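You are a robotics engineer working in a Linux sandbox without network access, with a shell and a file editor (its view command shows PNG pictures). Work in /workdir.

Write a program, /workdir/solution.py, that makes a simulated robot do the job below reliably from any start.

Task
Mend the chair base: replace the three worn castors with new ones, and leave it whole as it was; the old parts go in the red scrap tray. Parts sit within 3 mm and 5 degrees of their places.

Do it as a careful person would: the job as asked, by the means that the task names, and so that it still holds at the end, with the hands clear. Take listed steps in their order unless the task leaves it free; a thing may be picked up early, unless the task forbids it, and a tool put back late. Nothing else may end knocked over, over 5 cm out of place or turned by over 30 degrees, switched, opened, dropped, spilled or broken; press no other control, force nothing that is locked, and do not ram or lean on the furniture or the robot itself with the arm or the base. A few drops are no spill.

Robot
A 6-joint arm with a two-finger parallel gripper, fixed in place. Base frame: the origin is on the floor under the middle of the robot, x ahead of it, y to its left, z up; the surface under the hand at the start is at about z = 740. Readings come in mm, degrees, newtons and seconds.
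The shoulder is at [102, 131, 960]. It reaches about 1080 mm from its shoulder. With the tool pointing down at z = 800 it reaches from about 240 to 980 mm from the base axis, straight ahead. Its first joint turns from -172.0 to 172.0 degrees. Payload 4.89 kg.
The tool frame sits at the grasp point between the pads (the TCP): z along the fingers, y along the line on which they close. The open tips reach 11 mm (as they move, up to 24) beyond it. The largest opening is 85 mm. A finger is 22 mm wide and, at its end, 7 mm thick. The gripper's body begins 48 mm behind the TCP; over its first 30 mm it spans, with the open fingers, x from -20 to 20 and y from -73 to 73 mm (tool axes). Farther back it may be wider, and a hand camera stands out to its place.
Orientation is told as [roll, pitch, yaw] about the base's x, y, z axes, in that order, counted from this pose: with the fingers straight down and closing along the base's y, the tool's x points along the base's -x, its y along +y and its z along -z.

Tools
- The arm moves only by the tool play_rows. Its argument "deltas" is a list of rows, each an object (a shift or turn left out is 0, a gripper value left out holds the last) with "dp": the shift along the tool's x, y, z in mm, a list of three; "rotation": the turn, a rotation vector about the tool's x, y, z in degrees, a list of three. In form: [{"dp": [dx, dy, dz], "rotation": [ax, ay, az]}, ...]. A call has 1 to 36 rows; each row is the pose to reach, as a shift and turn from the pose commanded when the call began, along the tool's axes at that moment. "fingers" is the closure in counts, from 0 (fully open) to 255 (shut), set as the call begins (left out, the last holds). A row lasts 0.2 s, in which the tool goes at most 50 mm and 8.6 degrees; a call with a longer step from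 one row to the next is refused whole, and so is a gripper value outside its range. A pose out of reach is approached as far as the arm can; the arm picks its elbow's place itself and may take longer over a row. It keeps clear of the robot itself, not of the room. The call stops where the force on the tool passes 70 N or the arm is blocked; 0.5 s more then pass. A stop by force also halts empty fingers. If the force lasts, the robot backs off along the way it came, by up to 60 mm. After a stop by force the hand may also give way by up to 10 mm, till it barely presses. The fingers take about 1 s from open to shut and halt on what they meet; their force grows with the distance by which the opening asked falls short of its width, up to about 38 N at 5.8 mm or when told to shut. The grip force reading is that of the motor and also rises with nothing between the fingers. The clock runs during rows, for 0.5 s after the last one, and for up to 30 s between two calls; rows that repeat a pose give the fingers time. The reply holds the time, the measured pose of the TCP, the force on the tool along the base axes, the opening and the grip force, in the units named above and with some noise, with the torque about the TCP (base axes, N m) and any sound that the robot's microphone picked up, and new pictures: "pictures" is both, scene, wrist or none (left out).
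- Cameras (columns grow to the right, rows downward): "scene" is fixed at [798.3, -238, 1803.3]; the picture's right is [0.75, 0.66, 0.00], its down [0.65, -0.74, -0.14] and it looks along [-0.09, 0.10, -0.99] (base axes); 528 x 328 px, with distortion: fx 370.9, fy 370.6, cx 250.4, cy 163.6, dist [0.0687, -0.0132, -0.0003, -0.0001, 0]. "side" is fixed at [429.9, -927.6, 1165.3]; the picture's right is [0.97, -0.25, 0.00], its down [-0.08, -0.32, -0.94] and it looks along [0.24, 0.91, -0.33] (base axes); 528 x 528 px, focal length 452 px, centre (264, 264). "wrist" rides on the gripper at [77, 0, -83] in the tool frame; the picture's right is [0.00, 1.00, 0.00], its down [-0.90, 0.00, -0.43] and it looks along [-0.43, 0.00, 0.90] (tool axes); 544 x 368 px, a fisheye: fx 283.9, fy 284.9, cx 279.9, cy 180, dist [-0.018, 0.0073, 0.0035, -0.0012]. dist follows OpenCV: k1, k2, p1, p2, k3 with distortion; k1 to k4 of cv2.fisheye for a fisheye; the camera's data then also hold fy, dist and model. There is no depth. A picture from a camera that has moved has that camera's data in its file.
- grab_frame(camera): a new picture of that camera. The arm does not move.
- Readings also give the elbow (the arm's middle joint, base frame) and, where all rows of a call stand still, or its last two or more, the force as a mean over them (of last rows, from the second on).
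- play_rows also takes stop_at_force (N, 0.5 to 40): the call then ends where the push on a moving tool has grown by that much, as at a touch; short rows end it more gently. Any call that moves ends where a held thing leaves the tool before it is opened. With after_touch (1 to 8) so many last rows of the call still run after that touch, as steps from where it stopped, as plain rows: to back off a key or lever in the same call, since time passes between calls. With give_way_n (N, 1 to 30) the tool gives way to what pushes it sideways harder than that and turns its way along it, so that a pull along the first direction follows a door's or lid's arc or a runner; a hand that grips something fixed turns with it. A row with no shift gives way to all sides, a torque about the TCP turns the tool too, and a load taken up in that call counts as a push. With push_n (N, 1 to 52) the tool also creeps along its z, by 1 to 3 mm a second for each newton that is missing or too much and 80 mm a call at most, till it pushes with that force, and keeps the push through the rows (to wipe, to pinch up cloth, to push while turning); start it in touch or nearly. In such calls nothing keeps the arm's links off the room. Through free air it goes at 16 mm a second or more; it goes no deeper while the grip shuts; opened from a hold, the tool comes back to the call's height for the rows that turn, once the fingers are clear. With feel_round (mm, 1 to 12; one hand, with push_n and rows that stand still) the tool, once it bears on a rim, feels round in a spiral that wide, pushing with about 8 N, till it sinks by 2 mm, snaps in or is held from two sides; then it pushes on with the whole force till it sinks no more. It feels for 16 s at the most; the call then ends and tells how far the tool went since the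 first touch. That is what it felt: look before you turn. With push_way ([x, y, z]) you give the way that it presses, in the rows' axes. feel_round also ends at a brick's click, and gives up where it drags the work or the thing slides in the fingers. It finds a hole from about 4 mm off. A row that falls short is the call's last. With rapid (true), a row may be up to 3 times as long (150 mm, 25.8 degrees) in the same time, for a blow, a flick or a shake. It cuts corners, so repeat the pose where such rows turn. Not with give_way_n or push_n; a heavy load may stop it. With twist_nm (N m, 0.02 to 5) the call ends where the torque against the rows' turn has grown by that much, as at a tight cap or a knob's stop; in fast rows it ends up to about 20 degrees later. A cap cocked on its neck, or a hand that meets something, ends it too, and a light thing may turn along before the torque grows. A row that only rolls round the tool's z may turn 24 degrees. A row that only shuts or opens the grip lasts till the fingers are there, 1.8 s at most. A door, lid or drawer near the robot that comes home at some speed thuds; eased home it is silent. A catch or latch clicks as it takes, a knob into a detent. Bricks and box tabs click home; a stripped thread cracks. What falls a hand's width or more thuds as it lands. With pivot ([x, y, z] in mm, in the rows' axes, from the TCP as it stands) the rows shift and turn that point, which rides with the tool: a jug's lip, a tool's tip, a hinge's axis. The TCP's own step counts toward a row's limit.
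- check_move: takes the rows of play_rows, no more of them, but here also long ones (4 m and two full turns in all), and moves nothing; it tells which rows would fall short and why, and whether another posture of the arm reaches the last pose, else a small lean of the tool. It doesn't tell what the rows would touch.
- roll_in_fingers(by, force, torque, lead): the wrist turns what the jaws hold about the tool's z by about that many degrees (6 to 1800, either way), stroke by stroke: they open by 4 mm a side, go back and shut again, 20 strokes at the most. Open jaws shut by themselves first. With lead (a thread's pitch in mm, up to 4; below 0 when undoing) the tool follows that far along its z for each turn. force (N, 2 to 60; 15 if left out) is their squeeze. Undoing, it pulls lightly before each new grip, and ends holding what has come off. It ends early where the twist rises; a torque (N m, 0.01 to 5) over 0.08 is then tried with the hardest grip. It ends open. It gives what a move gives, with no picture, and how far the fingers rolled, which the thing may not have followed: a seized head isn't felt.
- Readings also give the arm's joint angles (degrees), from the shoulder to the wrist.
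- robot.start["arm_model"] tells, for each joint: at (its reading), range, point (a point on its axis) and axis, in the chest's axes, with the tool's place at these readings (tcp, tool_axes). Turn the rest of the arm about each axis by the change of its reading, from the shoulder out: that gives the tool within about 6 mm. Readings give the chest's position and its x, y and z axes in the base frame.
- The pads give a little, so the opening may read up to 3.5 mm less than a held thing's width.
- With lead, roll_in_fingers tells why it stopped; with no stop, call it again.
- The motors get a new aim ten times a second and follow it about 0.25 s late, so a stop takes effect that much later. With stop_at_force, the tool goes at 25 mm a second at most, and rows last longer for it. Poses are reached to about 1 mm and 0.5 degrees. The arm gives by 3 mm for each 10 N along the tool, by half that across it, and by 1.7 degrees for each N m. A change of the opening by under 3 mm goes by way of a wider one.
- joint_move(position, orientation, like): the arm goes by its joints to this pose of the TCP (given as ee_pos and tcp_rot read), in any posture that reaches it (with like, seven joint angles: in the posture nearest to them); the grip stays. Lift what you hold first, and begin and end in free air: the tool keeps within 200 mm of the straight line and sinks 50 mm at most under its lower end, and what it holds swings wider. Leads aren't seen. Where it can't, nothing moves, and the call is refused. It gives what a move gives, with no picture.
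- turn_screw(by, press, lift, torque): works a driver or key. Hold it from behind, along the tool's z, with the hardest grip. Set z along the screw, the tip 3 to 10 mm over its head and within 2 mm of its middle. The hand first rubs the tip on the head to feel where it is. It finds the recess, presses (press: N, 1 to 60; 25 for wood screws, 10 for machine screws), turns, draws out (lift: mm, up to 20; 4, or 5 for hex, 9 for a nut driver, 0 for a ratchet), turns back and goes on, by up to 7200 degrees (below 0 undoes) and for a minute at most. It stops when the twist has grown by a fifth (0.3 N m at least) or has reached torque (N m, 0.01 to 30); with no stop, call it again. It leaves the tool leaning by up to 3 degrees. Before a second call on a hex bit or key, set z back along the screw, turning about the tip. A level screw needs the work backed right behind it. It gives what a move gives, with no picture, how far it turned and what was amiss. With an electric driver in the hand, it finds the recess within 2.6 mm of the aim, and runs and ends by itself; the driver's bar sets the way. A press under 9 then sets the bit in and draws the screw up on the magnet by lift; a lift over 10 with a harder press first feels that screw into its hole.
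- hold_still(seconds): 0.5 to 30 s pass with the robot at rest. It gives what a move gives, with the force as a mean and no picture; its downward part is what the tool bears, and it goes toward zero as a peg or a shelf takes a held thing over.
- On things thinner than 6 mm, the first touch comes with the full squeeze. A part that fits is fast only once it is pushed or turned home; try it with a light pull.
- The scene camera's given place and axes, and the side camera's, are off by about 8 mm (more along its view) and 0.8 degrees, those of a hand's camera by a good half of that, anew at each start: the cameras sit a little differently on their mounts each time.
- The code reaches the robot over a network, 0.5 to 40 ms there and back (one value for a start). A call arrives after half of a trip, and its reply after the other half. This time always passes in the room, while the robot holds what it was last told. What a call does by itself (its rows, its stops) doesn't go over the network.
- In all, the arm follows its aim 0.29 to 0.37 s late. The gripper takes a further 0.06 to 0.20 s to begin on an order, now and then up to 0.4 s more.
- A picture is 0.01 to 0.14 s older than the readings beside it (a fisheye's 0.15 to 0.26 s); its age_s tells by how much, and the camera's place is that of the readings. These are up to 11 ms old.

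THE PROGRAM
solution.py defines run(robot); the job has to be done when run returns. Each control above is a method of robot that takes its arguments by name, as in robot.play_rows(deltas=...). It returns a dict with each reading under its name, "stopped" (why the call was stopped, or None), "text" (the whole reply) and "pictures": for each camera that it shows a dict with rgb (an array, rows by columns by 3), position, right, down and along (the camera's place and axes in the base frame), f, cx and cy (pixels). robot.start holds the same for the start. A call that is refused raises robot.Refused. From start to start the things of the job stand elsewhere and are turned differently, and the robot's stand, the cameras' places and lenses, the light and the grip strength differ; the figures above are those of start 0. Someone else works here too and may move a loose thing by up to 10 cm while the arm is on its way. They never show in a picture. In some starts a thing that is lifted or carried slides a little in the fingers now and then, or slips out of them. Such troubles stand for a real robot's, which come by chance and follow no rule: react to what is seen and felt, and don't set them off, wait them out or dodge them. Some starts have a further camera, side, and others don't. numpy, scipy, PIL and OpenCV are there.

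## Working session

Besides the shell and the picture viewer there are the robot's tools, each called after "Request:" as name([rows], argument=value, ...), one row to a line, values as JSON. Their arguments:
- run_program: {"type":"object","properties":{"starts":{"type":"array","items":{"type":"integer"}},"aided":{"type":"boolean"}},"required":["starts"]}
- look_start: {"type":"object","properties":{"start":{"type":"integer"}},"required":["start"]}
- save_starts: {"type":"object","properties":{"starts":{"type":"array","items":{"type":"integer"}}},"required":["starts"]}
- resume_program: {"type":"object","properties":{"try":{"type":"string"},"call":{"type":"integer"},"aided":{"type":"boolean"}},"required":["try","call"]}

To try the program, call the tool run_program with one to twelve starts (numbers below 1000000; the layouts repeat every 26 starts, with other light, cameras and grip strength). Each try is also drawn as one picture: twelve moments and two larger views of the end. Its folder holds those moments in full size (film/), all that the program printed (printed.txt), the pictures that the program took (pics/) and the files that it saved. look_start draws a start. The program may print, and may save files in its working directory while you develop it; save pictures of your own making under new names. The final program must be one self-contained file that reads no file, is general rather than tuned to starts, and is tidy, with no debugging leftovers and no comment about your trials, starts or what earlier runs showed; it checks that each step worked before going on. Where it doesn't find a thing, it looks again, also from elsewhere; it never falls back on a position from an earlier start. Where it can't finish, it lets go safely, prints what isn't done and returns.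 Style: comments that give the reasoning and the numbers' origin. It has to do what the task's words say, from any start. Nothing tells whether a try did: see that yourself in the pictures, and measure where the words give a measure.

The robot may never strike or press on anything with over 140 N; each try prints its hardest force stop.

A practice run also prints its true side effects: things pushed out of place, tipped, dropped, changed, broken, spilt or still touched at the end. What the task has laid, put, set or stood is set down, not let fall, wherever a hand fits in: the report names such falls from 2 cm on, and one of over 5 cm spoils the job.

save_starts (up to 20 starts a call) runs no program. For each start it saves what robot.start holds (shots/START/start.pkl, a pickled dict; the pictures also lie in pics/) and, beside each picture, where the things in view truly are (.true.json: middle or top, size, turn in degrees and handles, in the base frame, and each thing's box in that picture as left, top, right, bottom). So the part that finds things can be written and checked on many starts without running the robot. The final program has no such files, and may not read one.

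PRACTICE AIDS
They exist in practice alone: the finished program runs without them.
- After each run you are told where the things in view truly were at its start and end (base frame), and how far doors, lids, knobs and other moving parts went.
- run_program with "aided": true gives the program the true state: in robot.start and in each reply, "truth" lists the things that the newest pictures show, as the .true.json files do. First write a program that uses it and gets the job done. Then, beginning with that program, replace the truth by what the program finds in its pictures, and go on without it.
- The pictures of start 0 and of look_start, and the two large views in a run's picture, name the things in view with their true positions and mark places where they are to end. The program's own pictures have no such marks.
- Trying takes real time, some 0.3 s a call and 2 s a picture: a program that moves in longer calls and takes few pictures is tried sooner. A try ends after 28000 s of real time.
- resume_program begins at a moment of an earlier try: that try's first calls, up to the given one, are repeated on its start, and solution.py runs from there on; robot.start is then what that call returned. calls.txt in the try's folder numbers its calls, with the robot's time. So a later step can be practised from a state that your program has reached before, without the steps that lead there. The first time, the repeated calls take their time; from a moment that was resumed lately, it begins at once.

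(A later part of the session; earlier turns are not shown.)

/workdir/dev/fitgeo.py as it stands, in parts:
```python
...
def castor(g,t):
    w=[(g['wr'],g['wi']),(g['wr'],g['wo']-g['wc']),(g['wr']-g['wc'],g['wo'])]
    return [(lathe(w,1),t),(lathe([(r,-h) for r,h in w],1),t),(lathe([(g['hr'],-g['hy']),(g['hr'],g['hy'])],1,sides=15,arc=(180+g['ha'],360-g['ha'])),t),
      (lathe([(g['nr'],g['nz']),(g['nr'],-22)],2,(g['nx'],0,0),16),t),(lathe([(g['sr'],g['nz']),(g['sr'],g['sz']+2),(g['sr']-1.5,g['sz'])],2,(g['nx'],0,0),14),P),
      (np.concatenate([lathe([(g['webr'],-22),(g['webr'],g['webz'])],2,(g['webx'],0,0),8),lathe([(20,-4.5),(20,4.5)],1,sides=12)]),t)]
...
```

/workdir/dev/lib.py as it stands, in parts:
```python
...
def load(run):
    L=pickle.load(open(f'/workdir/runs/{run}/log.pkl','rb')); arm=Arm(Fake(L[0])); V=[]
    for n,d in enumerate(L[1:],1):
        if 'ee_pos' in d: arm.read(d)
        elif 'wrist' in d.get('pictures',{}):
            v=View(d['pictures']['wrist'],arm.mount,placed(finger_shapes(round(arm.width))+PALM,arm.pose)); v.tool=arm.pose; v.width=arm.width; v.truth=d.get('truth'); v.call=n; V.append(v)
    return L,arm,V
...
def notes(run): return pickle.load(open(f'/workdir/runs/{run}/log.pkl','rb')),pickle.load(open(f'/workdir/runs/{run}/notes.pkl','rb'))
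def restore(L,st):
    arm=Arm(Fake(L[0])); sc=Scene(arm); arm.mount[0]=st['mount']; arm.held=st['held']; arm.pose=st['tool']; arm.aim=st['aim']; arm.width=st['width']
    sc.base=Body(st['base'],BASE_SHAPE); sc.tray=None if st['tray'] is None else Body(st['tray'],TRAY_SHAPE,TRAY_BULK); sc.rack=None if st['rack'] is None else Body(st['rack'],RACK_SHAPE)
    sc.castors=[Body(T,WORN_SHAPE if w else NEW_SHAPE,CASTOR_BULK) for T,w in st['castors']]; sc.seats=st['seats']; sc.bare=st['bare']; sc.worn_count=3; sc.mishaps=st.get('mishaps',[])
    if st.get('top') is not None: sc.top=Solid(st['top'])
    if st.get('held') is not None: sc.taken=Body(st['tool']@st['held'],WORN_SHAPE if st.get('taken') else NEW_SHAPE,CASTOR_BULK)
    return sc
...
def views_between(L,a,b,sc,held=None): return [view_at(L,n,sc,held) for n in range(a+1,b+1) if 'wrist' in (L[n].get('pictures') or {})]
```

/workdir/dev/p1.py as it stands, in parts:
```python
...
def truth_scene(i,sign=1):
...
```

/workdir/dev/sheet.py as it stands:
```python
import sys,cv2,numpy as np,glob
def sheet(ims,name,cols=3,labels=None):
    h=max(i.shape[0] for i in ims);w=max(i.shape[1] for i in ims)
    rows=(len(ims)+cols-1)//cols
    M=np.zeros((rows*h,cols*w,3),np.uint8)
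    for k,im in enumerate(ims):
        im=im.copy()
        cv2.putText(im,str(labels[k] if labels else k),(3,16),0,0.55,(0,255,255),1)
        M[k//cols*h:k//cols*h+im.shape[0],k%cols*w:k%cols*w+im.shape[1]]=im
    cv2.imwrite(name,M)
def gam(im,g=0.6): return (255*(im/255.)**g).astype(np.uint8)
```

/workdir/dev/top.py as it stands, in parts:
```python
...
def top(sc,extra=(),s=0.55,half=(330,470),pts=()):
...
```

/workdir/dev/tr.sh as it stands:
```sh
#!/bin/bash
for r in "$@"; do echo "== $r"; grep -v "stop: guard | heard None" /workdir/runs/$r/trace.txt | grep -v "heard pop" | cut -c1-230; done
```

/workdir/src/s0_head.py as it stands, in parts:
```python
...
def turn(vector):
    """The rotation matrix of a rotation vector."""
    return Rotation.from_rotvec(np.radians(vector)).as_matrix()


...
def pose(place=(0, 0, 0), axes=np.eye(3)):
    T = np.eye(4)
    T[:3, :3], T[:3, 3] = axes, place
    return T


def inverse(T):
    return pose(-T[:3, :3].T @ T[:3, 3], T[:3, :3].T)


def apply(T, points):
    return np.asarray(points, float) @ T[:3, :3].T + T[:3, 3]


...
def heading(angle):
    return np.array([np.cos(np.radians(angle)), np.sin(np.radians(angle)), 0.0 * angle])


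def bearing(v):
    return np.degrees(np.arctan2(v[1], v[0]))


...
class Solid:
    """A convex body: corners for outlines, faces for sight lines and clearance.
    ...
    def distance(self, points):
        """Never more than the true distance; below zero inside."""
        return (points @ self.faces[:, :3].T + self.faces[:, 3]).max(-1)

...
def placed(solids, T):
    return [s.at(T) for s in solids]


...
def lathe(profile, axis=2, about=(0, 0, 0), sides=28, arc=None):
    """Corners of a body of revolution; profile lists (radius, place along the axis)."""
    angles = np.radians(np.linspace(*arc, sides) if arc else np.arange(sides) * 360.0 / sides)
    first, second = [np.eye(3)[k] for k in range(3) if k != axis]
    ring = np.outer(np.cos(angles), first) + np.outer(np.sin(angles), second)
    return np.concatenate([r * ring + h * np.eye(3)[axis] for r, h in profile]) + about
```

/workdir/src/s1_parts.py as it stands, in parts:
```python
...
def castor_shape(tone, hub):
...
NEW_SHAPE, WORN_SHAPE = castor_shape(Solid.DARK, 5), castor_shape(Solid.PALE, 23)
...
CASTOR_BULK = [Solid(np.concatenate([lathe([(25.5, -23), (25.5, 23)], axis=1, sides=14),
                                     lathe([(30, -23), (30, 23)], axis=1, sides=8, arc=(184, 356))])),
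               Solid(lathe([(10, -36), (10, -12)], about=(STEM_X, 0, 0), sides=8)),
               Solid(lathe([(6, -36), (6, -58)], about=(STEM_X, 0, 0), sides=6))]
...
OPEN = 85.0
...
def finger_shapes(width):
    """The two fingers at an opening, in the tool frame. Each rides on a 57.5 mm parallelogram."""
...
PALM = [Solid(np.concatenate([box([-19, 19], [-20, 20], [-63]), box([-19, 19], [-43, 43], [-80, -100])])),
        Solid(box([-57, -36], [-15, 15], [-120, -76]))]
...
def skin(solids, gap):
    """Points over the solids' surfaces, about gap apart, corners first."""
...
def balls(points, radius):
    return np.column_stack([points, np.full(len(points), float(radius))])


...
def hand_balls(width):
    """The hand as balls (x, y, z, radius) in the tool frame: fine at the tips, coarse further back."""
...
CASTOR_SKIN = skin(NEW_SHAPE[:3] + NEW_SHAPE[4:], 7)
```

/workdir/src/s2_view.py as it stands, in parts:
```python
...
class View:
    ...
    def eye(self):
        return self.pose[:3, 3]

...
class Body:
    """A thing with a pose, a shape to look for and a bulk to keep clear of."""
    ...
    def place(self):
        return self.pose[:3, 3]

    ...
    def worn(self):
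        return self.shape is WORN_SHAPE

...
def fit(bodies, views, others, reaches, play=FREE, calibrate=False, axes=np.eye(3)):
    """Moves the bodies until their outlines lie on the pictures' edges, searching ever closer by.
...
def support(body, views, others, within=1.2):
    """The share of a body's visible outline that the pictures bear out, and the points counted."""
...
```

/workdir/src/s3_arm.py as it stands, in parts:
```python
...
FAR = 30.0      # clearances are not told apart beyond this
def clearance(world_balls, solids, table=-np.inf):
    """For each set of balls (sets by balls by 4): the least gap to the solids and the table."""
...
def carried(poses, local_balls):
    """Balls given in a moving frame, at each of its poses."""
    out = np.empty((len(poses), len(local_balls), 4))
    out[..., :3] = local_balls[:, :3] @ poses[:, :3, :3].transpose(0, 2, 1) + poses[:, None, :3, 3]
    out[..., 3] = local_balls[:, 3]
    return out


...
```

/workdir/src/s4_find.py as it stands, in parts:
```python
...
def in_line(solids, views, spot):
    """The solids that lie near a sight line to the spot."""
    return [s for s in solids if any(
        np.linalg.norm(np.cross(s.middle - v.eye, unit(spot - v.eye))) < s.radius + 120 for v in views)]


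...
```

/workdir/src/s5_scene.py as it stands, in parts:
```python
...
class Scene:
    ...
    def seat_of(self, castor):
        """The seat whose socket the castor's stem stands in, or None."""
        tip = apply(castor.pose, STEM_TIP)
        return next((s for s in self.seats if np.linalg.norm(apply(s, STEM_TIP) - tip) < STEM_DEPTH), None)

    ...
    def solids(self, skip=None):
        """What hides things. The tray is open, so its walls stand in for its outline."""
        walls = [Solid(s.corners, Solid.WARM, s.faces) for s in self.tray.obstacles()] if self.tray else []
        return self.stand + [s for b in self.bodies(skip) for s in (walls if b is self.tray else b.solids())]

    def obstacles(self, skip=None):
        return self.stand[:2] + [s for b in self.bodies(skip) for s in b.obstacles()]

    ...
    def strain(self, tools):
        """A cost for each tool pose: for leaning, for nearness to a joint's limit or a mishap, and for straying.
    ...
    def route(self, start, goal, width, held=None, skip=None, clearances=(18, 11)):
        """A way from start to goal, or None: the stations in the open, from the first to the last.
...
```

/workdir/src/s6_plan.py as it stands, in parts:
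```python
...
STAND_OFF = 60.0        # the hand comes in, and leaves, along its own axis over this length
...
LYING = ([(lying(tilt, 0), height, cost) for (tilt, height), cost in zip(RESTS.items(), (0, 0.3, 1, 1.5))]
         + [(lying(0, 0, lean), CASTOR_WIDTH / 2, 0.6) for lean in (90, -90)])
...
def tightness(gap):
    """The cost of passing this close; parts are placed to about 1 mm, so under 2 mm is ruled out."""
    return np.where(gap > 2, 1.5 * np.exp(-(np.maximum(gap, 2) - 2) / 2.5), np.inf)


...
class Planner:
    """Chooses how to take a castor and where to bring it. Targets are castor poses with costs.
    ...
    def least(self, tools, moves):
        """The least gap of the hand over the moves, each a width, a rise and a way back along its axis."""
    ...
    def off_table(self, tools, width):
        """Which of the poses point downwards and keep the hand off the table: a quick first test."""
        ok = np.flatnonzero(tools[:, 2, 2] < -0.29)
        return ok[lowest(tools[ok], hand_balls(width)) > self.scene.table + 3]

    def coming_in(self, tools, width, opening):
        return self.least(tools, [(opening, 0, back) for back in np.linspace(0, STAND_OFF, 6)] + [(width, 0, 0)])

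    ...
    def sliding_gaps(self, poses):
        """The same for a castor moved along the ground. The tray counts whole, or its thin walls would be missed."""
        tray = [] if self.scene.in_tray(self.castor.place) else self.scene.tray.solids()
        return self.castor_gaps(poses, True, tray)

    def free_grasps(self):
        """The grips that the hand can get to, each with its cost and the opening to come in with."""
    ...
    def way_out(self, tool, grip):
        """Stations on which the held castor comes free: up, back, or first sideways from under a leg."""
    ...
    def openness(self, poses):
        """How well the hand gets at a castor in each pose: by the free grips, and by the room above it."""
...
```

```bash
cd /workdir; ls runs | tail -40 | tr '\n' ' '; cat > dev/m1.py <<'E'
# measure / confirm accuracy with coarse and fine hood
from lib import *
def fine(tone,hub):
    s=castor_shape(tone,hub); a=np.linspace(184.7,355.3,5)
    hood=[Solid(lathe([(29.4,-22.8),(29.4,22.8),(27,-22.8),(27,22.8)],axis=1,sides=4,arc=(a[k],a[k+1])),tone) for k in range(4)]
    return s[:2]+hood+s[3:]
FN=fine(Solid.DARK,5)
def truth(L,n,T):
    c=T[:3,3]-17*T[:3,2]
    ts=[t for t in L[n]['truth'] if 'castor' in t['name'] and 'rack' not in t['name'] and 'centre' in t]
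    return min(ts,key=lambda t:np.linalg.norm(t['centre']-c)) if ts else None
def err(T,t):
    e=T[:3,3]-17*T[:3,2]-t['centre']-(0,0,.5); a=np.degrees(np.arccos(min(T[2,2],1)))-t['tilt']; y=(bearing(T[:3,0])-t['yaw']+90)%180-90
    return np.linalg.norm(e),abs(a),abs(y)
E=[]
for run in sys.argv[1:]:
    L,N=notes(run)
    for st in N:
        if st['name']!='measure' or 'after' not in st: continue
        sc=restore(L,st['after']); T0=st['args'][0]
        c=min(sc.castors,key=lambda c:np.linalg.norm(c.place-T0[:3,3]))
        if c.worn: continue
        V=views_between(L,st['call'],st['after']['call'],sc); t=truth(L,V[-1].call,c.pose)
        if t is None: continue
        so=in_line(sc.solids(c),V,c.place); row=[]
        for shape in (NEW_SHAPE,FN):
            b=Body(c.pose.copy(),shape); t0=time.time(); fit([b],V,so,(3,2,2)); row+=[*err(b.pose,t),support(b,V,so)[0],time.time()-t0]
        E.append(row)
        if max(row[0],row[5])>2 or max(row[1],row[2],row[6],row[7])>3: print(run,st['call'],t['tilt'],np.array(row))
E=np.array(E); print(len(E)); print(np.percentile(E,[50,90],axis=0))
E
cd dev; export OMP_NUM_THREADS=1 OPENBLAS_NUM_THREADS=1; python3 m1.py $(ls ../runs | grep -E '^01[45]_')
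```

```text
005_start0 006_start0 007_start1 007_start7 008_start1 008_start7 009_start27 009_start28 009_start32 009_start33 009_start35 009_start38 009_start39 009_start42 010_start0 011_start0 012_start1 012_start2 012_start3 012_start4 013_start13 013_start14 013_start5 013_start6 013_start8 013_start9 014_start1 014_start2 014_start4 014_start5 014_start6 014_start8 015_start1 015_start10 015_start11 015_start12 015_start4 015_start6 015_start7 015_start9 014_start6 238 90 [0.96 1.09 3.19 0.74 0.06 0.99 0.99 3.4  0.73 0.06]
014_start6 266 90 [0.9  0.79 3.16 0.75 0.05 0.83 0.64 2.34 0.76 0.07]
014_start6 280 90 [1.03 1.32 3.82 0.73 0.06 0.96 0.85 3.34 0.73 0.06]
014_start6 343 90 [0.84 0.9  3.13 0.75 0.04 0.83 0.78 2.92 0.75 0.06]
015_start1 154 142 [ 4.02 15.97  0.98  0.69  0.07  3.97 16.13  0.88  0.67  0.09]
015_start11 189 71 [0.46 0.1  4.89 0.89 0.07 0.43 0.03 4.48 0.88 0.09]
015_start12 326 117 [1.54 4.44 0.26 0.74 0.04 1.63 4.13 0.25 0.74 0.06]
015_start9 225 71 [0.68 1.12 2.93 0.71 0.04 0.59 0.99 5.61 0.74 0.06]
95
[[0.85 0.39 0.58 0.79 0.05 0.86 0.37 0.47 0.78 0.06]
 [1.19 1.26 1.89 0.86 0.07 1.21 1.17 1.82 0.87 0.09]]
```

```bash
cd /workdir; cat > dev/s1.py <<'E'
# slip-outs: where, and where the castor came to lie
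from lib import *
for run in sys.argv[1:]:
    try: L,N=notes(run)
    except Exception: continue
    w=None
    for n,d in enumerate(L[1:],1):
        if 'grip_width' not in d: continue
        kw=d['asked'][1]
        if w is not None and w>9 and d['grip_width']<w-8 and 'fingers' not in kw:
            p=next(x for x in L[n-1::-1] if 'ee_pos' in x)
            st=[s for s in N if s['call']<n][-1]; hub=st['base'][:3,3]
            print(run,n,'w%.0f'%w,'from',np.array(p['ee_pos'])-hub,'to',np.array(d['ee_pos'])-hub,'dt %.1f'%(d['t']-p['t']),d.get('heard'),d['stopped'] and d['stopped'][:60],'rows',len(kw['deltas']))
        w=d['grip_width']
E
cd dev; python3 s1.py $(ls ../runs | grep -E '^01[2-5]_'); cd ..; grep -c "taken" runs/01[2-5]*/trace.txt
```

```text
012_start1 120 w11 from [ 27.29 -98.17 187.7 ] to [  59.59 -241.17  101.4 ] dt 3.5 None stopped in row 15: the held thing left the tool; the command rows 15
015_start1 137 w11 from [  33.11 -118.86  178.08] to [  46.41 -179.56  149.18] dt 3.9 None stopped in row 17: the held thing left the tool; the command rows 36
015_start12 258 w46 from [  40.03 -157.73  295.78] to [-26.27  81.47 254.38] dt 12.6 None stopped in row 20: the held thing left the tool; the command rows 32
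015_start4 53 w46 from [-239.25   15.78  184.28] to [-119.75  153.28  183.08] dt 2.6 thud stopped in row 10: the held thing left the tool; the command rows 20
015_start4 180 w46 from [-103.15 -318.82   84.28] to [ -95.85 -294.32  158.58] dt 3.5 thud, thud, thud stopped in row 14: the held thing left the tool; the command rows 36
runs/012_start1/trace.txt:7
runs/012_start2/trace.txt:2
runs/012_start3/trace.txt:8
runs/012_start4/trace.txt:6
runs/013_start13/trace.txt:3
runs/013_start14/trace.txt:3
runs/013_start5/trace.txt:3
runs/013_start6/trace.txt:3
runs/013_start8/trace.txt:3
runs/013_start9/trace.txt:3
runs/014_start1/trace.txt:1
runs/014_start2/trace.txt:7
runs/014_start4/trace.txt:1
runs/014_start5/trace.txt:9
runs/014_start6/trace.txt:6
runs/014_start8/trace.txt:8
runs/015_start1/trace.txt:8
runs/015_start10/trace.txt:8
runs/015_start11/trace.txt:7
runs/015_start12/trace.txt:9
runs/015_start4/trace.txt:7
runs/015_start6/trace.txt:8
runs/015_start7/trace.txt:9
runs/015_start9/trace.txt:10
```

```bash
cd /workdir; dev/tr.sh 015_start10 | grep -v "^.*stock\|seated \[" | sed -n '20,200p' | cut -c1-170 | grep -v "  worn \[" | head -70
```

```text
[97 489s] plan [ 677.7 -222.8  774.7] none
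[97 493s] plan [627.4 -80.9 765. ] c4.6 g1.6 w11/31 lean 39>34 out1 tilt>71
[97 498s] plan [ 615.5 -289.2  762.3] c5.1 g1.0 w58/78 lean 1>0 out3 tilt>90
[101 520s] measured 2 [ 678.3 -234.4  762.4] yaw -89.8 tilt 43.1 lean 1.2 | true d=[ 0.3 -0.4  0.4] yaw -90.0 tilt 42
[101 524s] plan [ 677.8 -222.8  774.8] none
[105 576s] confirmed [ 678.1 -233.5  762.6] yaw -90.3 tilt 42.3 lean 1.2 | true d=[0.1 0.5 0.6] yaw -90.0 tilt 42
[109 588s] shoved [ 0.8 30.   0. ] lean 34 expect [ 678.8 -210.9  762.4] yaw -86.3 tilt 43.1 lean 1.2
[119 629s]     new [ 678.3 -209.4  764.1] yaw -89.1 tilt 44.8 lean -0.4
[119 629s]     new [620.5 -74.8 780. ] yaw -45.5 tilt 149.0 lean -2.7
[119 629s]     new [ 602.3 -300.   764. ] yaw -50.3 tilt 89.6 lean -89.5
[119 634s] plan [ 678.3 -197.4  776.2] none
[119 638s] plan [627.3 -80.3 765.4] c6.6 g1.6 w11/31 lean 3>33 out1 tilt>117
[119 644s] plan [ 615.4 -289.2  764.1] c5.1 g1.0 w58/78 lean 0>0 out1 tilt>90
[123 672s] measured 2 [ 678.3 -209.4  762.6] yaw -89.9 tilt 43.6 lean 0.1 | true d=[ 0.3 -0.4  0.6] yaw -89.0 tilt 42
[123 674s] plan [ 678.2 -197.7  774.9] none
[134 740s]     new [ 678.5 -209.5  763.5] yaw -87.7 tilt 44.8 lean -2.2
[134 740s]     new [620.5 -74.7 779.1] yaw -45.6 tilt 148.2 lean -3.1
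[134 740s]     new [ 602.2 -300.1  763.3] yaw -50.8 tilt 89.5 lean -88.9
[134 742s] plan [ 679.  -197.6  775.5] none
[134 745s] plan [627.5 -80.3 764.7] c6.6 g1.6 w11/31 lean 4>33 out1 tilt>117
[134 750s] plan [ 615.4 -289.3  763.5] c5.1 g1.0 w58/78 lean 1>0 out1 tilt>90
[140 794s] measured 3 [ 678.  -209.1  762.5] yaw -89.4 tilt 42.1 lean 0.3 | true d=[ 0.  -0.1  0.5] yaw -89.0 tilt 42
[140 798s] plan [ 677.8 -197.7  775.1] none
[151 874s]     new [ 678.6 -209.4  763.8] yaw -88.0 tilt 44.8 lean -1.4
[151 874s]     new [620.5 -75.  779.5] yaw -45.6 tilt 148.9 lean -2.8
[151 874s]     new [ 602.3 -300.2  763.5] yaw -50.4 tilt 89.7 lean -89.4
[151 876s] plan [627.2 -80.6 765. ] c6.6 g1.6 w11/31 lean 3>33 out3 tilt>117
[151 879s] plan [ 615.4 -289.3  763.5] c5.1 g1.0 w58/78 lean 1>0 out1 tilt>90
[155 903s] measured 2 [ 601. -300.  764.] yaw -50.0 tilt 89.8 lean -89.7 | true d=[-1.  0.  1.] yaw -50.0 tilt 90
[155 905s] plan [ 614.  -289.   764.1] c5.1 g1.0 w58/78 lean 0>0 out2 tilt>90
[159 917s] confirm TROUBLE a castor is no longer where it was
[159 917s] take TROUBLE a castor is no longer where it was
[169 949s]     new [ 678.8 -208.7  761.1] yaw -89.1 tilt 39.1 lean 0.3
[169 949s]     new [620.9 -75.  780.3] yaw -44.9 tilt 151.3 lean -1.9
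[169 949s]     new [ 602.2 -299.9  764.2] yaw -50.5 tilt 89.9 lean -89.1
[169 952s] plan [627.1 -80.3 765.3] c6.6 g1.6 w11/31 lean 2>33 out3 tilt>117
[169 955s] plan [ 615.3 -289.1  764.2] c5.0 g1.0 w58/78 lean 1>0 out1 tilt>90
[173 976s] measured 2 [ 600.9 -300.   763.8] yaw -50.0 tilt 90.0 lean -89.7 | true d=[-1.1  0.   0.8] yaw -50.0 tilt 90
[173 978s] plan [ 613.9 -289.1  763.8] c5.0 g1.0 w58/78 lean 0>0 out2 tilt>90
[177 990s] confirm TROUBLE a castor is no longer where it was
[177 990s] take TROUBLE a castor is no longer where it was
[188 1030s]     new [ 678.2 -208.4  761. ] yaw -88.1 tilt 38.8 lean -0.5
[188 1030s]     new [620.5 -74.8 780.6] yaw -44.8 tilt 151.2 lean -1.6
[188 1030s]     new [ 602.5 -300.1  763.9] yaw -50.2 tilt 89.1 lean -89.0
[188 1033s] plan [626.7 -80.2 765.7] c6.6 g1.6 w11/31 lean 2>33 out1 tilt>117
[188 1037s] plan [ 615.6 -289.2  764.1] c5.0 g1.0 w58/78 lean 1>0 out1 tilt>90
[195 1074s] measured 3 [ 601.1 -300.   763.3] yaw -49.8 tilt 89.9 lean -89.7 | true d=[-0.9 -0.   0.3] yaw -50.0 tilt 90
[195 1077s] plan [ 614.  -289.1  763.3] c5.0 g1.0 w58/78 lean 0>0 out3 tilt>90
[199 1088s] confirmed [ 601.2 -300.1  763.2] yaw -49.9 tilt 89.8 lean -89.7 | true d=[-0.8 -0.1  0.2] yaw -50.0 tilt 90
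[204 1103s] taken new c5.0 g1.0 w 55.1 lean 0
[208 1117s] in hand: shift [-2.4 -0.3 -1. ] turn [ 0.1 -0.1  0.3] tip [-2.5 -0.5 -1.1] merit 0.89 [568.3   7.  814.5] yaw 119.4 tilt 90.1 lean -89.7 | true d=[-0.7  2.   
[213 1127s] let go [566.6   6.4 764.5] yaw 119.9 tilt 89.9 lean -89.9
[213 1129s] plan [626.7 -80.2 765.7] c7.7 g1.6 w11/31 lean 2>33 out1 tilt>117
[213 1131s] plan [551.8  -2.  764.6] c1.6 g0.7 w60/80 lean 30>60 out1 tilt>0
[217 1143s] measured 2 [566.4   5.8 763.9] yaw 118.2 tilt 90.2 lean -89.8 | true d=[0.4 0.8 0.9] yaw 118.0 tilt 90
[217 1145s] plan [551.4  -2.2 763.9] c1.6 g0.7 w60/80 lean 30>60 out1 tilt>0
[221 1154s] confirmed [566.6   5.7 764.1] yaw 119.3 tilt 89.1 lean -87.6 | true d=[0.6 0.7 1.1] yaw 118.0 tilt 90
[226 1167s] taken new c1.6 g0.7 w 59.6 lean 29
[228 1175s] in hand: shift [-4.4  1.2  0.4] turn [ 0.2 -7.2  0.2] tip [-8.4  1.3  6.4] merit 0.61 [686.  113.5 917.3] yaw -91.0 tilt 7.4 lean 7.4 | true d=[4.  0.5 3.3] y
[234 1208s]    FEEL ['mean force: [0.4, 0.31, 7.53]', 'the tool went since the first touch: [2.8, 6.3, -4.0]']
[234 1208s] insert TROUBLE a move was refused: 45 is not a number from 0.5 to 40
[234 1208s] deliver TROUBLE a move was refused: 45 is not a number from 0.5 to 40
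[246 1255s]     new [ 687.4 -207.8  769.5] yaw -96.4 tilt 39.4 lean 7.7
[246 1255s]     new [621.3 -74.6 779.7] yaw -45.6 tilt 149.6 lean -0.4
[246 1255s] plan [ 796.  -289.4 1027. ] c1.8 g0.7 w60/None lean 18>53 out1 tilt>0
[248 1273s] in hand: shift [-1.1  0.6  0.2] turn [ 0.  23.7  0.1] tip [  9.1   0.7 -21.4] merit 0.46 [ 676.1 -343.9  915.4] yaw -90.1 tilt 23.6 lean -23.6 | true d=[1.1 1
[248 1275s] plan [ 682.9 -343.9  931. ] c5.2 g0.7 w60/None lean 53>14 out1 tilt>90
[251 1291s] in hand: shift [ 2.9 -0.5 -1.1] turn [ 0.1 -2.  -0.4] tip [ 2.3 -0.9  0.8] merit 0.73 [ 800.4 -369.4  815.2] yaw 150.3 tilt 87.9 lean -87.9 | true d=[ 0.4 -0.
[256 1305s] let go [ 800.5 -371.5  764.9] yaw 149.9 tilt 90.0 lean -90.0
[256 1308s] plan [627.4 -80.7 765. ] c5.8 g1.6 w11/20 lean 45>34 out1 tilt>71
```

```bash
cd /workdir/dev; cat > p6.py <<'E'
from top import *
ims=[];lab=[]
for run in sys.argv[1:]:
    L,N=notes(run)
    S=[s for s in N if s['name']=='shove']
    for st in S[:2]+[N[-1]]:
        sc=restore(L,st); ex=[]
        if st['name']=='shove':
            a=st['args']; ex=placed(finger_shapes(0)+PALM,a[2])+placed(finger_shapes(0)[:1],a[3])+placed(CASTOR_BULK,a[4])
        ims.append(top(sc,s=0.8,half=(300,330),extra=ex)); lab.append(run[4:]+' %d'%st['call'])
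        print(run,st['call'],'hub',sc.base.place,'robot dir in picture',(-sc.base.place@turn((bearing(sc.seats[0][:3,0])+90)*Z))[:2])
sheet(ims,'a.png',3,lab)
E
python3 p6.py 015_start10 015_start1
```

```text
015_start10 101 hub [ 755.78 -134.6   740.56] robot dir in picture [-756.93  127.95]
015_start10 401 hub [ 755.78 -134.6   740.56] robot dir in picture [-756.93  127.95]
015_start1 158 hub [ 555.19 -184.94  740.32] robot dir in picture [-554.64  186.58]
015_start1 292 hub [ 555.19 -184.94  740.32] robot dir in picture [-554.64  186.58]
```

View /workdir/dev/a.png

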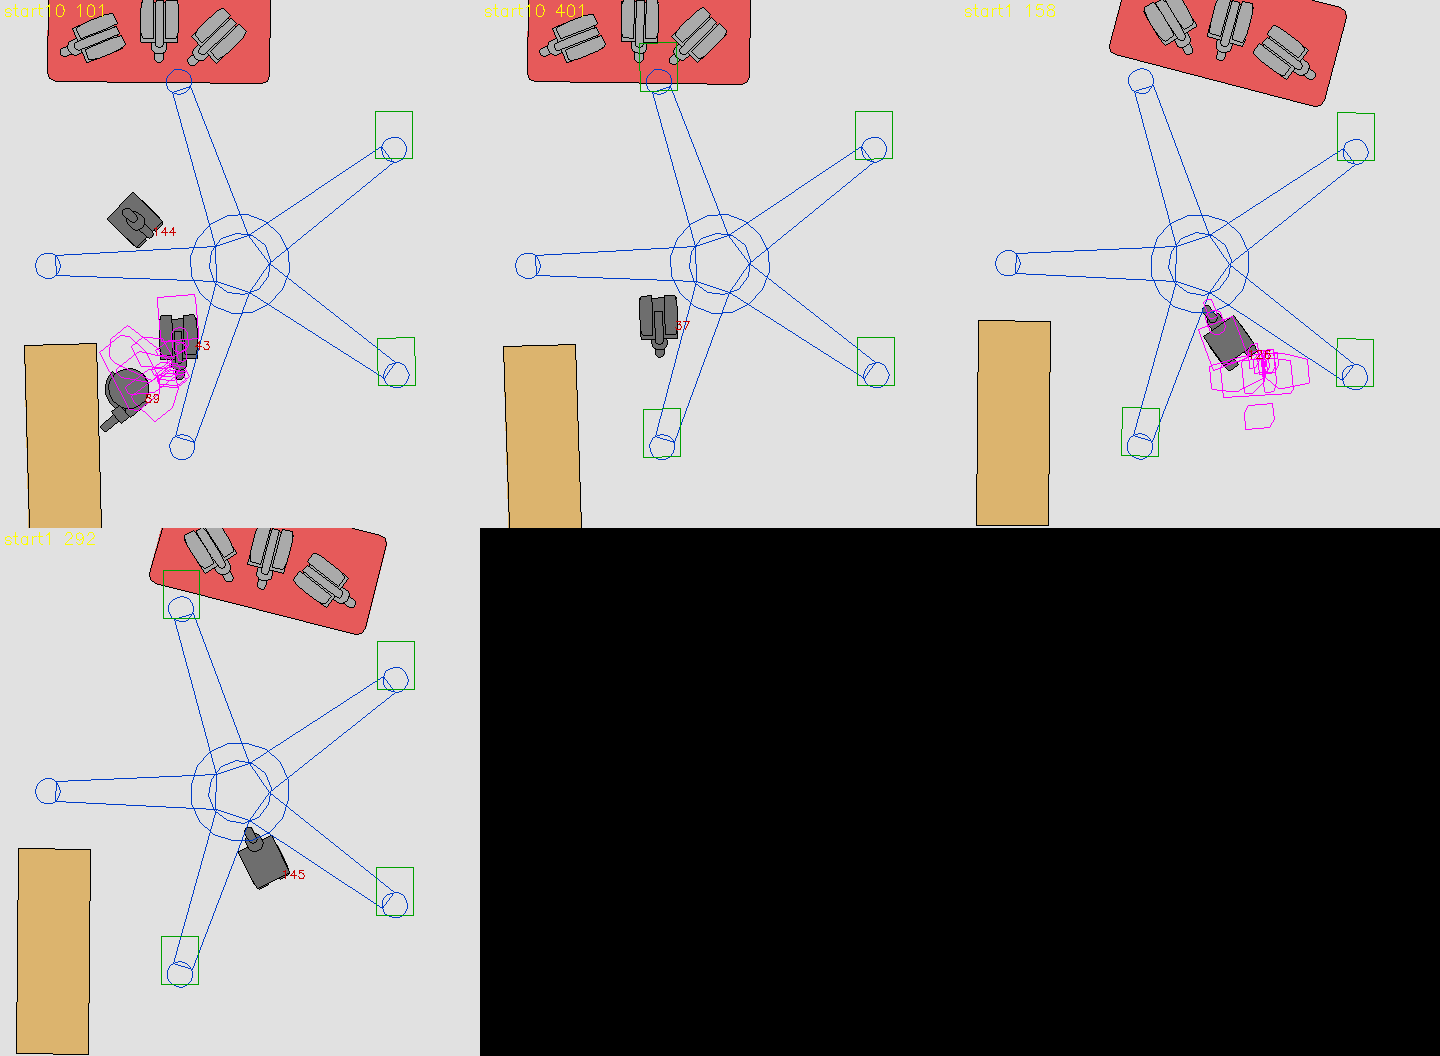

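```bash
cd /workdir/dev; cat > d1.py <<'E'
# population of dropped castors near the hub
from top import *
def cases(n,rmax=210,seed=0):
    rng=np.random.default_rng(seed); out=[]
    S={}
    while len(out)<n:
        i=int(rng.integers(26))
        if i not in S: S[i]=truth_scene(i)
        sc=S[i]; axes,h,_=LYING[rng.integers(6)]
        T=pose(sc.base.place+np.sqrt(rng.uniform(60**2,rmax**2))*heading(rng.uniform(0,360))+h*Z,turn(rng.uniform(0,360)*Z)@axes)
        so=sc.base.obstacles()+sc.tray.solids()+sc.rack.solids()
        if clearance(carried(T[None],balls(CASTOR_SKIN,0)),so)[0]>0: out.append((i,T,int(rng.integers(3))))
    return out
_S={}
def setup(case):
    i,T,k=case
    if i not in _S: _S[i]=truth_scene(i); _S[i].all=list(_S[i].castors)
    sc=_S[i]; worn=[c for c in sc.all if c.worn]; c=Body(T.copy(),NEW_SHAPE,CASTOR_BULK); sc.mishaps=[]
    sc.castors=[Body(b.pose,NEW_SHAPE,CASTOR_BULK) for b in sc.all if sc.seat_of(b) is not None and b is not worn[k]]+[c]
    return sc,c
def desc(sc,c):
    l=apply(inverse(sc.base.pose),c.place); return 'r%3.0f off-leg %3.0f far %3.0f tilt %3.0f'%(np.hypot(*l[:2]),(bearing(l)+36)%72-36,abs((bearing(c.place-sc.base.place)-bearing(sc.base.place)+180)%360-180),np.degrees(np.arccos(c.pose[2,2])))
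def graspable(P):
    for cost,g,o in sorted(P.free_grasps(),key=lambda x:x[0])[:12]:
        if P.way_out(P.castor.pose@g.tool,g): return cost,g
if __name__=='__main__':
    if len(sys.argv)==1: pickle.dump(cases(240),open('drops.pkl','wb')); sys.exit()
    C=pickle.load(open('drops.pkl','rb')); out={}
    for k,case in enumerate(C):
        if k%2!=int(sys.argv[1]): continue
        sc,c=setup(case); t0=time.time(); r=graspable(Planner(sc,c)); out[k]=(r and (r[0],r[1].width),desc(sc,c),time.time()-t0)
    pickle.dump(out,open(f'd{sys.argv[1]}.pkl','wb'))
E
export OMP_NUM_THREADS=1 OPENBLAS_NUM_THREADS=1; time python3 d1.py; time (python3 d1.py 0 & python3 d1.py 1; wait); python3 -c "
import pickle
R={**pickle.load(open('d0.pkl','rb')),**pickle.load(open('d1.pkl','rb'))}
b=[k for k in sorted(R) if not R[k][0]]; print(len(b),len(R),sum(r[2] for r in R.values())/len(R))
for k in sorted(b,key=lambda k:R[k][1]): print(k,R[k][1])
"
```

```text
45 240 0.34888484378655754
199 r 95 off-leg -34 far  19 tilt  90
105 r105 off-leg  30 far  72 tilt  90
55 r107 off-leg  26 far   7 tilt  90
211 r107 off-leg  30 far   4 tilt  90
99 r108 off-leg  22 far 150 tilt  90
29 r108 off-leg -33 far  52 tilt  42
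167 r115 off-leg   8 far 171 tilt  90
0 r121 off-leg -21 far  32 tilt 146
119 r126 off-leg -26 far 127 tilt  71
80 r128 off-leg  -4 far  24 tilt  90
232 r129 off-leg   6 far  16 tilt  90
151 r131 off-leg  15 far 140 tilt  90
181 r131 off-leg -13 far 104 tilt  90
123 r137 off-leg   5 far  86 tilt  90
185 r139 off-leg  12 far  83 tilt  90
215 r140 off-leg   9 far  20 tilt  90
156 r141 off-leg   7 far  50 tilt  90
112 r142 off-leg -22 far 173 tilt  71
229 r147 off-leg  25 far   4 tilt  42
28 r149 off-leg   3 far 160 tilt  90
182 r150 off-leg  24 far 135 tilt  71
92 r151 off-leg  11 far  64 tilt  90
129 r163 off-leg   1 far 162 tilt  90
221 r167 off-leg  -3 far  36 tilt  71
120 r170 off-leg  -1 far 164 tilt  71
111 r174 off-leg   6 far  86 tilt  42
209 r177 off-leg -10 far 101 tilt 117
198 r179 off-leg   3 far  42 tilt  42
191 r180 off-leg   1 far  28 tilt  90
224 r183 off-leg  -4 far 176 tilt 117
222 r184 off-leg -17 far 170 tilt 117
214 r185 off-leg   5 far 165 tilt  90
27 r186 off-leg   6 far  13 tilt 146
130 r186 off-leg   8 far  47 tilt  42
219 r186 off-leg  10 far 121 tilt  90
118 r186 off-leg  10 far 141 tilt 146
239 r191 off-leg   6 far 131 tilt 146
114 r192 off-leg  -2 far  22 tilt 117
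46 r192 off-leg  -7 far  97 tilt 117
90 r195 off-leg  -4 far  17 tilt  71
48 r204 off-leg  -2 far  42 tilt  71
8 r206 off-leg   0 far 170 tilt 117
207 r207 off-leg  -1 far 115 tilt  42
33 r208 off-leg  -0 far  47 tilt  42
201 r209 off-leg  -3 far  39 tilt 117
real	0m18.203s
user	0m17.753s
sys	0m0.388s

real	1m0.487s
user	1m56.584s
sys	0m0.934s
```

```bash
cd /workdir/dev; cat > d2.py <<'E'
from d1 import *
FINE=skin(NEW_SHAPE,3.0)
def pinches(self,count=8000):
    castor=self.castor
    rng=np.random.default_rng(len(self.scene.mishaps))
    roll,lean,side,back=rng.uniform((0,0,0,0),(360,1,360,14),(count,4)).T
    tools=np.tile(np.eye(4),(count,1,1))
    tools[:,:3,:3]=Rotation.from_euler('zyz',np.column_stack([roll,180-72*lean**0.5,side]),True).as_matrix()
    points=apply(castor.pose,CASTOR_SKIN)
    tools[:,:3,3]=points[rng.integers(len(points),size=count)]-back[:,None]*tools[:,:3,2]
    tools=tools[np.isfinite(self.scene.strain(tools))]
    x,y,z=np.moveaxis(carried(np.linalg.inv(tools)@castor.pose,balls(CASTOR_SKIN,0))[...,:3],-1,0)
    on,by=(abs(x)<8)&(z<15)&(z>-12),(abs(x)<14)&(z<26)
    rows=np.arange(len(tools))
    a,b=np.where(on,y,-99).argmax(1),np.where(on,y,99).argmin(1)
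    high,low=np.where(by,y,-99).max(1),np.where(by,y,99).min(1)
    width=y[rows,a]-y[rows,b]
    slope=np.maximum(high-y[rows,a],y[rows,b]-low)
    skew=np.hypot(x[rows,a]-x[rows,b],z[rows,a]-z[rows,b])/np.maximum(width,1)
    ok=on.any(1)&(width>9)&(slope<4)&(high-low<76)
    tools[:,:3,3]+=tools[:,:3,1]*((high+low)/2)[:,None]
    openings=np.minimum(5*np.ceil((high-low+8)/5),OPEN)
    out=[]
    for opening in np.unique(openings[ok]):
        some=np.flatnonzero(ok&(openings==opening))
        some=some[self.off_table(tools[some],opening)]
        for back in (0,15,30):
            if len(some): some=some[clearance(carried(inverse(castor.pose)@tools[some]@pose(-back*Z),hand_balls(opening)),CASTOR_BULK)>2]
        if len(some):
            costs=self.scene.strain(tools[some])+slope[some]/3+skew[some]+tightness(self.coming_in(tools[some],opening-12,opening))
            out+=[(c,tools[k],opening,width[k],slope[k],skew[k]) for c,k in zip(costs,some) if np.isfinite(c)]
    return sorted(out,key=lambda o:o[0]),ok.sum()
if __name__=='__main__':
    C=pickle.load(open('drops.pkl','rb')); R={**pickle.load(open('d0.pkl','rb')),**pickle.load(open('d1.pkl','rb'))}
    for n,k in enumerate(sorted([k for k in R if not R[k][0]],key=lambda k:R[k][1])):
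        if n%2!=int(sys.argv[1]): continue
        sc,c=setup(C[k]); t0=time.time(); o,m=pinches(Planner(sc,c),int(sys.argv[2]))
        print(k,R[k][1],m,len(o),'' if not o else 'c%.1f lean %.0f open %d w %.0f slope %.1f skew %.1f'%(o[0][0],lean(o[0][1]),*o[0][2:]),'%.1fs'%(time.time()-t0),flush=True)
E
export OMP_NUM_THREADS=1 OPENBLAS_NUM_THREADS=1; (python3 d2.py 0 30000 >l0 & python3 d2.py 1 30000 >l1; wait); cat l0 l1 | sort -k2,3
```

```text
199 r 95 off-leg -34 far  19 tilt  90 8373 0  6.7s
105 r105 off-leg  30 far  72 tilt  90 7601 27 c1.0 lean 14 open 70 w 55 slope 1.7 skew 0.0 7.2s
211 r107 off-leg  30 far   4 tilt  90 6235 11 c1.2 lean 7 open 70 w 58 slope 0.7 skew 0.1 3.8s
55 r107 off-leg  26 far   7 tilt  90 7421 8 c1.2 lean 20 open 85 w 72 slope 3.2 skew 0.0 3.5s
29 r108 off-leg -33 far  52 tilt  42 6025 26 c0.9 lean 16 open 65 w 53 slope 1.1 skew 0.1 3.7s
99 r108 off-leg  22 far 150 tilt  90 8429 29 c0.7 lean 14 open 65 w 54 slope 1.4 skew 0.1 3.2s
167 r115 off-leg   8 far 171 tilt  90 7950 11 c0.8 lean 51 open 65 w 54 slope 0.2 skew 0.0 3.3s
0 r121 off-leg -21 far  32 tilt 146 8529 53 c0.2 lean 14 open 20 w 11 slope 0.0 skew 0.1 5.5s
119 r126 off-leg -26 far 127 tilt  71 8836 63 c0.1 lean 18 open 65 w 54 slope 0.0 skew 0.0 3.5s
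80 r128 off-leg  -4 far  24 tilt  90 6662 2 c2.8 lean 53 open 65 w 51 slope 2.5 skew 0.0 2.4s
232 r129 off-leg   6 far  16 tilt  90 5794 1 c1.8 lean 12 open 75 w 57 slope 2.8 skew 0.1 1.8s
151 r131 off-leg  15 far 140 tilt  90 8339 0  3.8s
181 r131 off-leg -13 far 104 tilt  90 8359 27 c0.8 lean 26 open 65 w 54 slope 0.8 skew 0.1 4.1s
123 r137 off-leg   5 far  86 tilt  90 8693 4 c1.1 lean 18 open 20 w 11 slope 0.0 skew 0.6 3.0s
185 r139 off-leg  12 far  83 tilt  90 9027 12 c1.0 lean 30 open 65 w 54 slope 1.7 skew 0.1 4.8s
215 r140 off-leg   9 far  20 tilt  90 6666 17 c0.7 lean 35 open 65 w 54 slope 0.5 skew 0.1 3.4s
156 r141 off-leg   7 far  50 tilt  90 6744 4 c1.4 lean 25 open 65 w 48 slope 2.6 skew 0.0 3.8s
112 r142 off-leg -22 far 173 tilt  71 8889 66 c0.2 lean 9 open 65 w 54 slope 0.2 skew 0.1 6.8s
229 r147 off-leg  25 far   4 tilt  42 7509 190 c0.1 lean 10 open 80 w 69 slope 0.1 skew 0.0 5.3s
28 r149 off-leg   3 far 160 tilt  90 8658 9 c1.0 lean 15 open 70 w 59 slope 0.8 skew 0.1 2.9s
182 r150 off-leg  24 far 135 tilt  71 8955 67 c0.3 lean 27 open 65 w 56 slope 0.0 skew 0.0 4.7s
92 r151 off-leg  11 far  64 tilt  90 8196 0  5.8s
129 r163 off-leg   1 far 162 tilt  90 6931 1 c2.6 lean 51 open 65 w 50 slope 3.5 skew 0.1 3.9s
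221 r167 off-leg  -3 far  36 tilt  71 7047 8 c1.1 lean 32 open 20 w 9 slope 0.4 skew 0.7 3.3s
120 r170 off-leg  -1 far 164 tilt  71 7935 22 c0.2 lean 18 open 20 w 11 slope 0.0 skew 0.1 4.8s
111 r174 off-leg   6 far  86 tilt  42 8853 13 c1.3 lean 27 open 65 w 47 slope 2.8 skew 0.1 8.1s
209 r177 off-leg -10 far 101 tilt 117 9285 6 c1.4 lean 50 open 70 w 56 slope 1.5 skew 0.3 7.0s
198 r179 off-leg   3 far  42 tilt  42 7675 6 c1.1 lean 37 open 65 w 54 slope 0.8 skew 0.1 3.7s
191 r180 off-leg   1 far  28 tilt  90 5905 1 c1.9 lean 40 open 70 w 53 slope 2.9 skew 0.0 2.3s
224 r183 off-leg  -4 far 176 tilt 117 7148 10 c1.1 lean 45 open 75 w 63 slope 1.8 skew 0.1 4.3s
222 r184 off-leg -17 far 170 tilt 117 8650 74 c0.3 lean 25 open 80 w 69 slope 0.0 skew 0.1 6.0s
214 r185 off-leg   5 far 165 tilt  90 8789 13 c1.1 lean 26 open 20 w 11 slope 0.0 skew 0.2 4.0s
118 r186 off-leg  10 far 141 tilt 146 8075 0  3.9s
130 r186 off-leg   8 far  47 tilt  42 7945 11 c1.0 lean 20 open 65 w 53 slope 2.0 skew 0.2 3.1s
219 r186 off-leg  10 far 121 tilt  90 8625 0  2.5s
27 r186 off-leg   6 far  13 tilt 146 4147 0  1.9s
239 r191 off-leg   6 far 131 tilt 146 9376 4 c2.3 lean 33 open 85 w 70 slope 2.2 skew 0.2 5.0s
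114 r192 off-leg  -2 far  22 tilt 117 6605 10 c1.3 lean 21 open 75 w 60 slope 2.8 skew 0.1 2.5s
46 r192 off-leg  -7 far  97 tilt 117 9052 5 c1.8 lean 53 open 65 w 54 slope 1.7 skew 0.1 3.0s
90 r195 off-leg  -4 far  17 tilt  71 7579 24 c1.0 lean 65 open 80 w 69 slope 0.0 skew 0.1 2.8s
48 r204 off-leg  -2 far  42 tilt  71 6451 3 c1.1 lean 48 open 20 w 11 slope 0.0 skew 0.1 1.8s
8 r206 off-leg   0 far 170 tilt 117 8736 10 c1.2 lean 50 open 65 w 55 slope 0.0 skew 0.2 3.7s
207 r207 off-leg  -1 far 115 tilt  42 9427 4 c2.0 lean 25 open 60 w 46 slope 1.5 skew 0.1 3.2s
33 r208 off-leg  -0 far  47 tilt  42 6858 3 c1.9 lean 23 open 65 w 50 slope 2.4 skew 0.3 2.9s
201 r209 off-leg  -3 far  39 tilt 117 4806 0  1.6s
```

```bash
cd /workdir/dev; cat > d3.py <<'E'
from d2 import *
def drag(self):
    castor,scene=self.castor,self.scene
    P,_=pinches(self,30000); P=P[:150]
    if not P: return None
    fars=np.arange(6,121,6); ways=heading(np.arange(0,360,15.0)).T
    moves=fars[None,:,None]*ways[:,None]
    poses=np.tile(castor.pose,(len(ways),len(fars),1,1)); poses[...,:3,3]+=moves
    gaps=self.sliding_gaps(poses.reshape(-1,4,4)).reshape(len(ways),-1)
    g0=self.sliding_gaps(castor.pose[None])[0]
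    rim=max(scene.top.distance(castor.place)+1,-50)
    ok=np.logical_and.accumulate((gaps>np.minimum(g0-2+0.05*fars,0))&(scene.top.distance(poses[...,:3,3])<rim),axis=1)
    best=np.full(ok.shape,np.inf); which=np.zeros(ok.shape,int)
    tools=np.array([p[1] for p in P]); costs=np.array([p[0] for p in P]); openings=np.array([p[2] for p in P])
    for i in range(len(ways)):
        alive=np.arange(len(P)); least=np.full(len(P),FAR)
        for j in np.flatnonzero(ok[i]):
            for o in np.unique(openings[alive]):
                some=alive[openings[alive]==o]
                least[some]=np.minimum(least[some],self.least(pose(moves[i,j])@tools[some],[(o,0,0)]))
            alive=alive[least[alive]>2]
            if len(alive)==0: break
            total=costs[alive]+tightness(least[alive]); best[i,j]=total.min(); which[i,j]=alive[total.argmin()]
    ok=np.isfinite(best)&(fars>10)
    if not ok.any(): return None
    gains=self.openness(poses[ok])-self.openness(castor.pose[None])
    total=best[ok]+np.linalg.norm(moves[ok],axis=1)/100-gains
    for k in np.argsort(total)[:40]:
        p=P[which[ok][k]]; end=pose(moves[ok][k])@p[1]
        if gains[k]>0.2 and self.coming_in(end[None],p[2],p[2])[0]>2 and scene.route(scene.arm.aim,p[1]@pose(-STAND_OFF*Z),p[2]): return p[1],end,poses[ok][k],p
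if __name__=='__main__':
    C=pickle.load(open('drops.pkl','rb')); R={**pickle.load(open('d0.pkl','rb')),**pickle.load(open('d1.pkl','rb'))}
    for n,k in enumerate(sorted([k for k in R if not R[k][0]],key=lambda k:R[k][1])):
        if n%2!=int(sys.argv[1]): continue
        line='%3d %s'%(k,R[k][1])
        for name,f in (('drag',drag),('shove',Planner.shove)):
            sc,c=setup(C[k]); t0=time.time(); res='LOOP'
            for step in range(3):
                s=f(Planner(sc,c))
                if s is None: res='STUCK'; break
                c.pose=s[2]; g=graspable(Planner(sc,c))
                if g: res='ok%.1f'%g[0]; break
            line+=' | %s %d %-6s %2.0fs'%(name,step+1,res,time.time()-t0)
        print(line,flush=True)
E
export OMP_NUM_THREADS=1 OPENBLAS_NUM_THREADS=1; (timeout 560 python3 d3.py 0 >l0 & timeout 560 python3 d3.py 1 >l1; wait); cat l0 l1 | sort -k2,3
```

```text
199 r 95 off-leg -34 far  19 tilt  90 | drag 1 STUCK   6s | shove 1 STUCK  11s
105 r105 off-leg  30 far  72 tilt  90 | drag 1 ok0.7  11s | shove 2 STUCK  23s
 55 r107 off-leg  26 far   7 tilt  90 | drag 1 ok0.7   7s | shove 2 ok1.7  19s
211 r107 off-leg  30 far   4 tilt  90 | drag 1 ok0.7   6s | shove 1 STUCK   5s
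 29 r108 off-leg -33 far  52 tilt  42 | drag 1 ok0.0   7s | shove 1 ok0.4   8s
 99 r108 off-leg  22 far 150 tilt  90 | drag 1 ok1.8   7s | shove 2 STUCK  22s
167 r115 off-leg   8 far 171 tilt  90 | drag 1 ok0.7   8s | shove 1 ok1.9  10s
  0 r121 off-leg -21 far  32 tilt 146 | drag 1 ok0.5  13s | shove 1 ok1.1  12s
119 r126 off-leg -26 far 127 tilt  71 | drag 1 ok0.8   9s | shove 1 ok0.5  13s
 80 r128 off-leg  -4 far  24 tilt  90 | drag 1 ok0.7   6s | shove 3 LOOP   29s
232 r129 off-leg   6 far  16 tilt  90 | drag 2 STUCK   8s | shove 3 LOOP   18s
151 r131 off-leg  15 far 140 tilt  90 | drag 1 STUCK   4s | shove 1 STUCK   9s
181 r131 off-leg -13 far 104 tilt  90 | drag 1 ok1.1   8s | shove 1 STUCK  13s
123 r137 off-leg   5 far  86 tilt  90 | drag 1 ok0.7   7s | shove 1 ok1.6  10s
185 r139 off-leg  12 far  83 tilt  90 | drag 1 ok0.7   9s | shove 2 STUCK  25s
215 r140 off-leg   9 far  20 tilt  90 | drag 1 ok0.7   8s | shove 1 ok1.6   9s
156 r141 off-leg   7 far  50 tilt  90 | drag 1 ok0.7   4s | shove 2 STUCK  15s
112 r142 off-leg -22 far 173 tilt  71 | drag 1 ok0.1   8s | shove 1 ok0.2  13s
229 r147 off-leg  25 far   4 tilt  42 | drag 1 ok0.0  13s | shove 1 ok0.0  14s
 28 r149 off-leg   3 far 160 tilt  90 | drag 2 ok1.0  11s | shove 3 LOOP   33s
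182 r150 off-leg  24 far 135 tilt  71 | drag 1 ok0.4  10s | shove 1 ok0.4  16s
 92 r151 off-leg  11 far  64 tilt  90 | drag 1 STUCK   6s | shove 1 STUCK  10s
129 r163 off-leg   1 far 162 tilt  90 | drag 1 ok1.2   7s | shove 3 LOOP   34s
221 r167 off-leg  -3 far  36 tilt  71 | drag 1 ok0.1   5s | shove 3 ok0.4  39s
120 r170 off-leg  -1 far 164 tilt  71 | drag 1 ok0.1  11s | shove 3 ok0.2  45s
111 r174 off-leg   6 far  86 tilt  42 | drag 1 ok0.0   8s | shove 1 ok0.8  11s
209 r177 off-leg -10 far 101 tilt 117 | drag 1 ok1.6   8s | shove 3 ok1.9  49s
198 r179 off-leg   3 far  42 tilt  42 | drag 1 ok0.1   5s | shove 3 LOOP   30s
191 r180 off-leg   1 far  28 tilt  90 | drag 1 ok0.8   6s | shove 1 ok1.3   8s
224 r183 off-leg  -4 far 176 tilt 117 | drag 1 ok0.1  11s | shove 3 ok0.1  49s
222 r184 off-leg -17 far 170 tilt 117 | drag 1 ok0.7  12s | shove 1 ok0.5  14s
214 r185 off-leg   5 far 165 tilt  90 | drag 1 ok0.9  12s | shove 3 ok0.9  48s
 27 r186 off-leg   6 far  13 tilt 146 | drag 1 STUCK   3s | shove 1 STUCK   4s
118 r186 off-leg  10 far 141 tilt 146 | drag 1 STUCK   5s | shove 1 ok1.9   8s
130 r186 off-leg   8 far  47 tilt  42 | drag 1 ok0.0   9s | shove 2 ok1.0  22s
219 r186 off-leg  10 far 121 tilt  90 | drag 1 STUCK   4s | shove 2 STUCK  21s
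239 r191 off-leg   6 far 131 tilt 146 | drag 1 ok1.8   9s | shove 2 STUCK  35s
114 r192 off-leg  -2 far  22 tilt 117 | drag 1 ok1.1   6s | shove 2 ok0.5  28s
```

```bash
cd /workdir/dev; cat > d4.py <<'E'
from d1 import *
C=pickle.load(open('drops.pkl','rb')); ims=[]; ks=list(map(int,sys.argv[1:]))
for k in ks:
    sc,c=setup(C[k]); ims.append(top(sc,s=0.6,half=(300,330))); print(k,(-sc.base.place@turn((bearing(sc.seats[0][:3,0])+90)*Z))[:2])
sheet(ims,'a.png',4,ks)
E
python3 d4.py 199 232 151 92 27 118 219 201
```

```text
199 [-605.  185.]
232 [-705.  185.]
151 [-605.  185.]
92 [-605.  185.]
27 [-755.  235.]
118 [-555.  235.]
219 [-655.   35.]
201 [-755.   85.]
```

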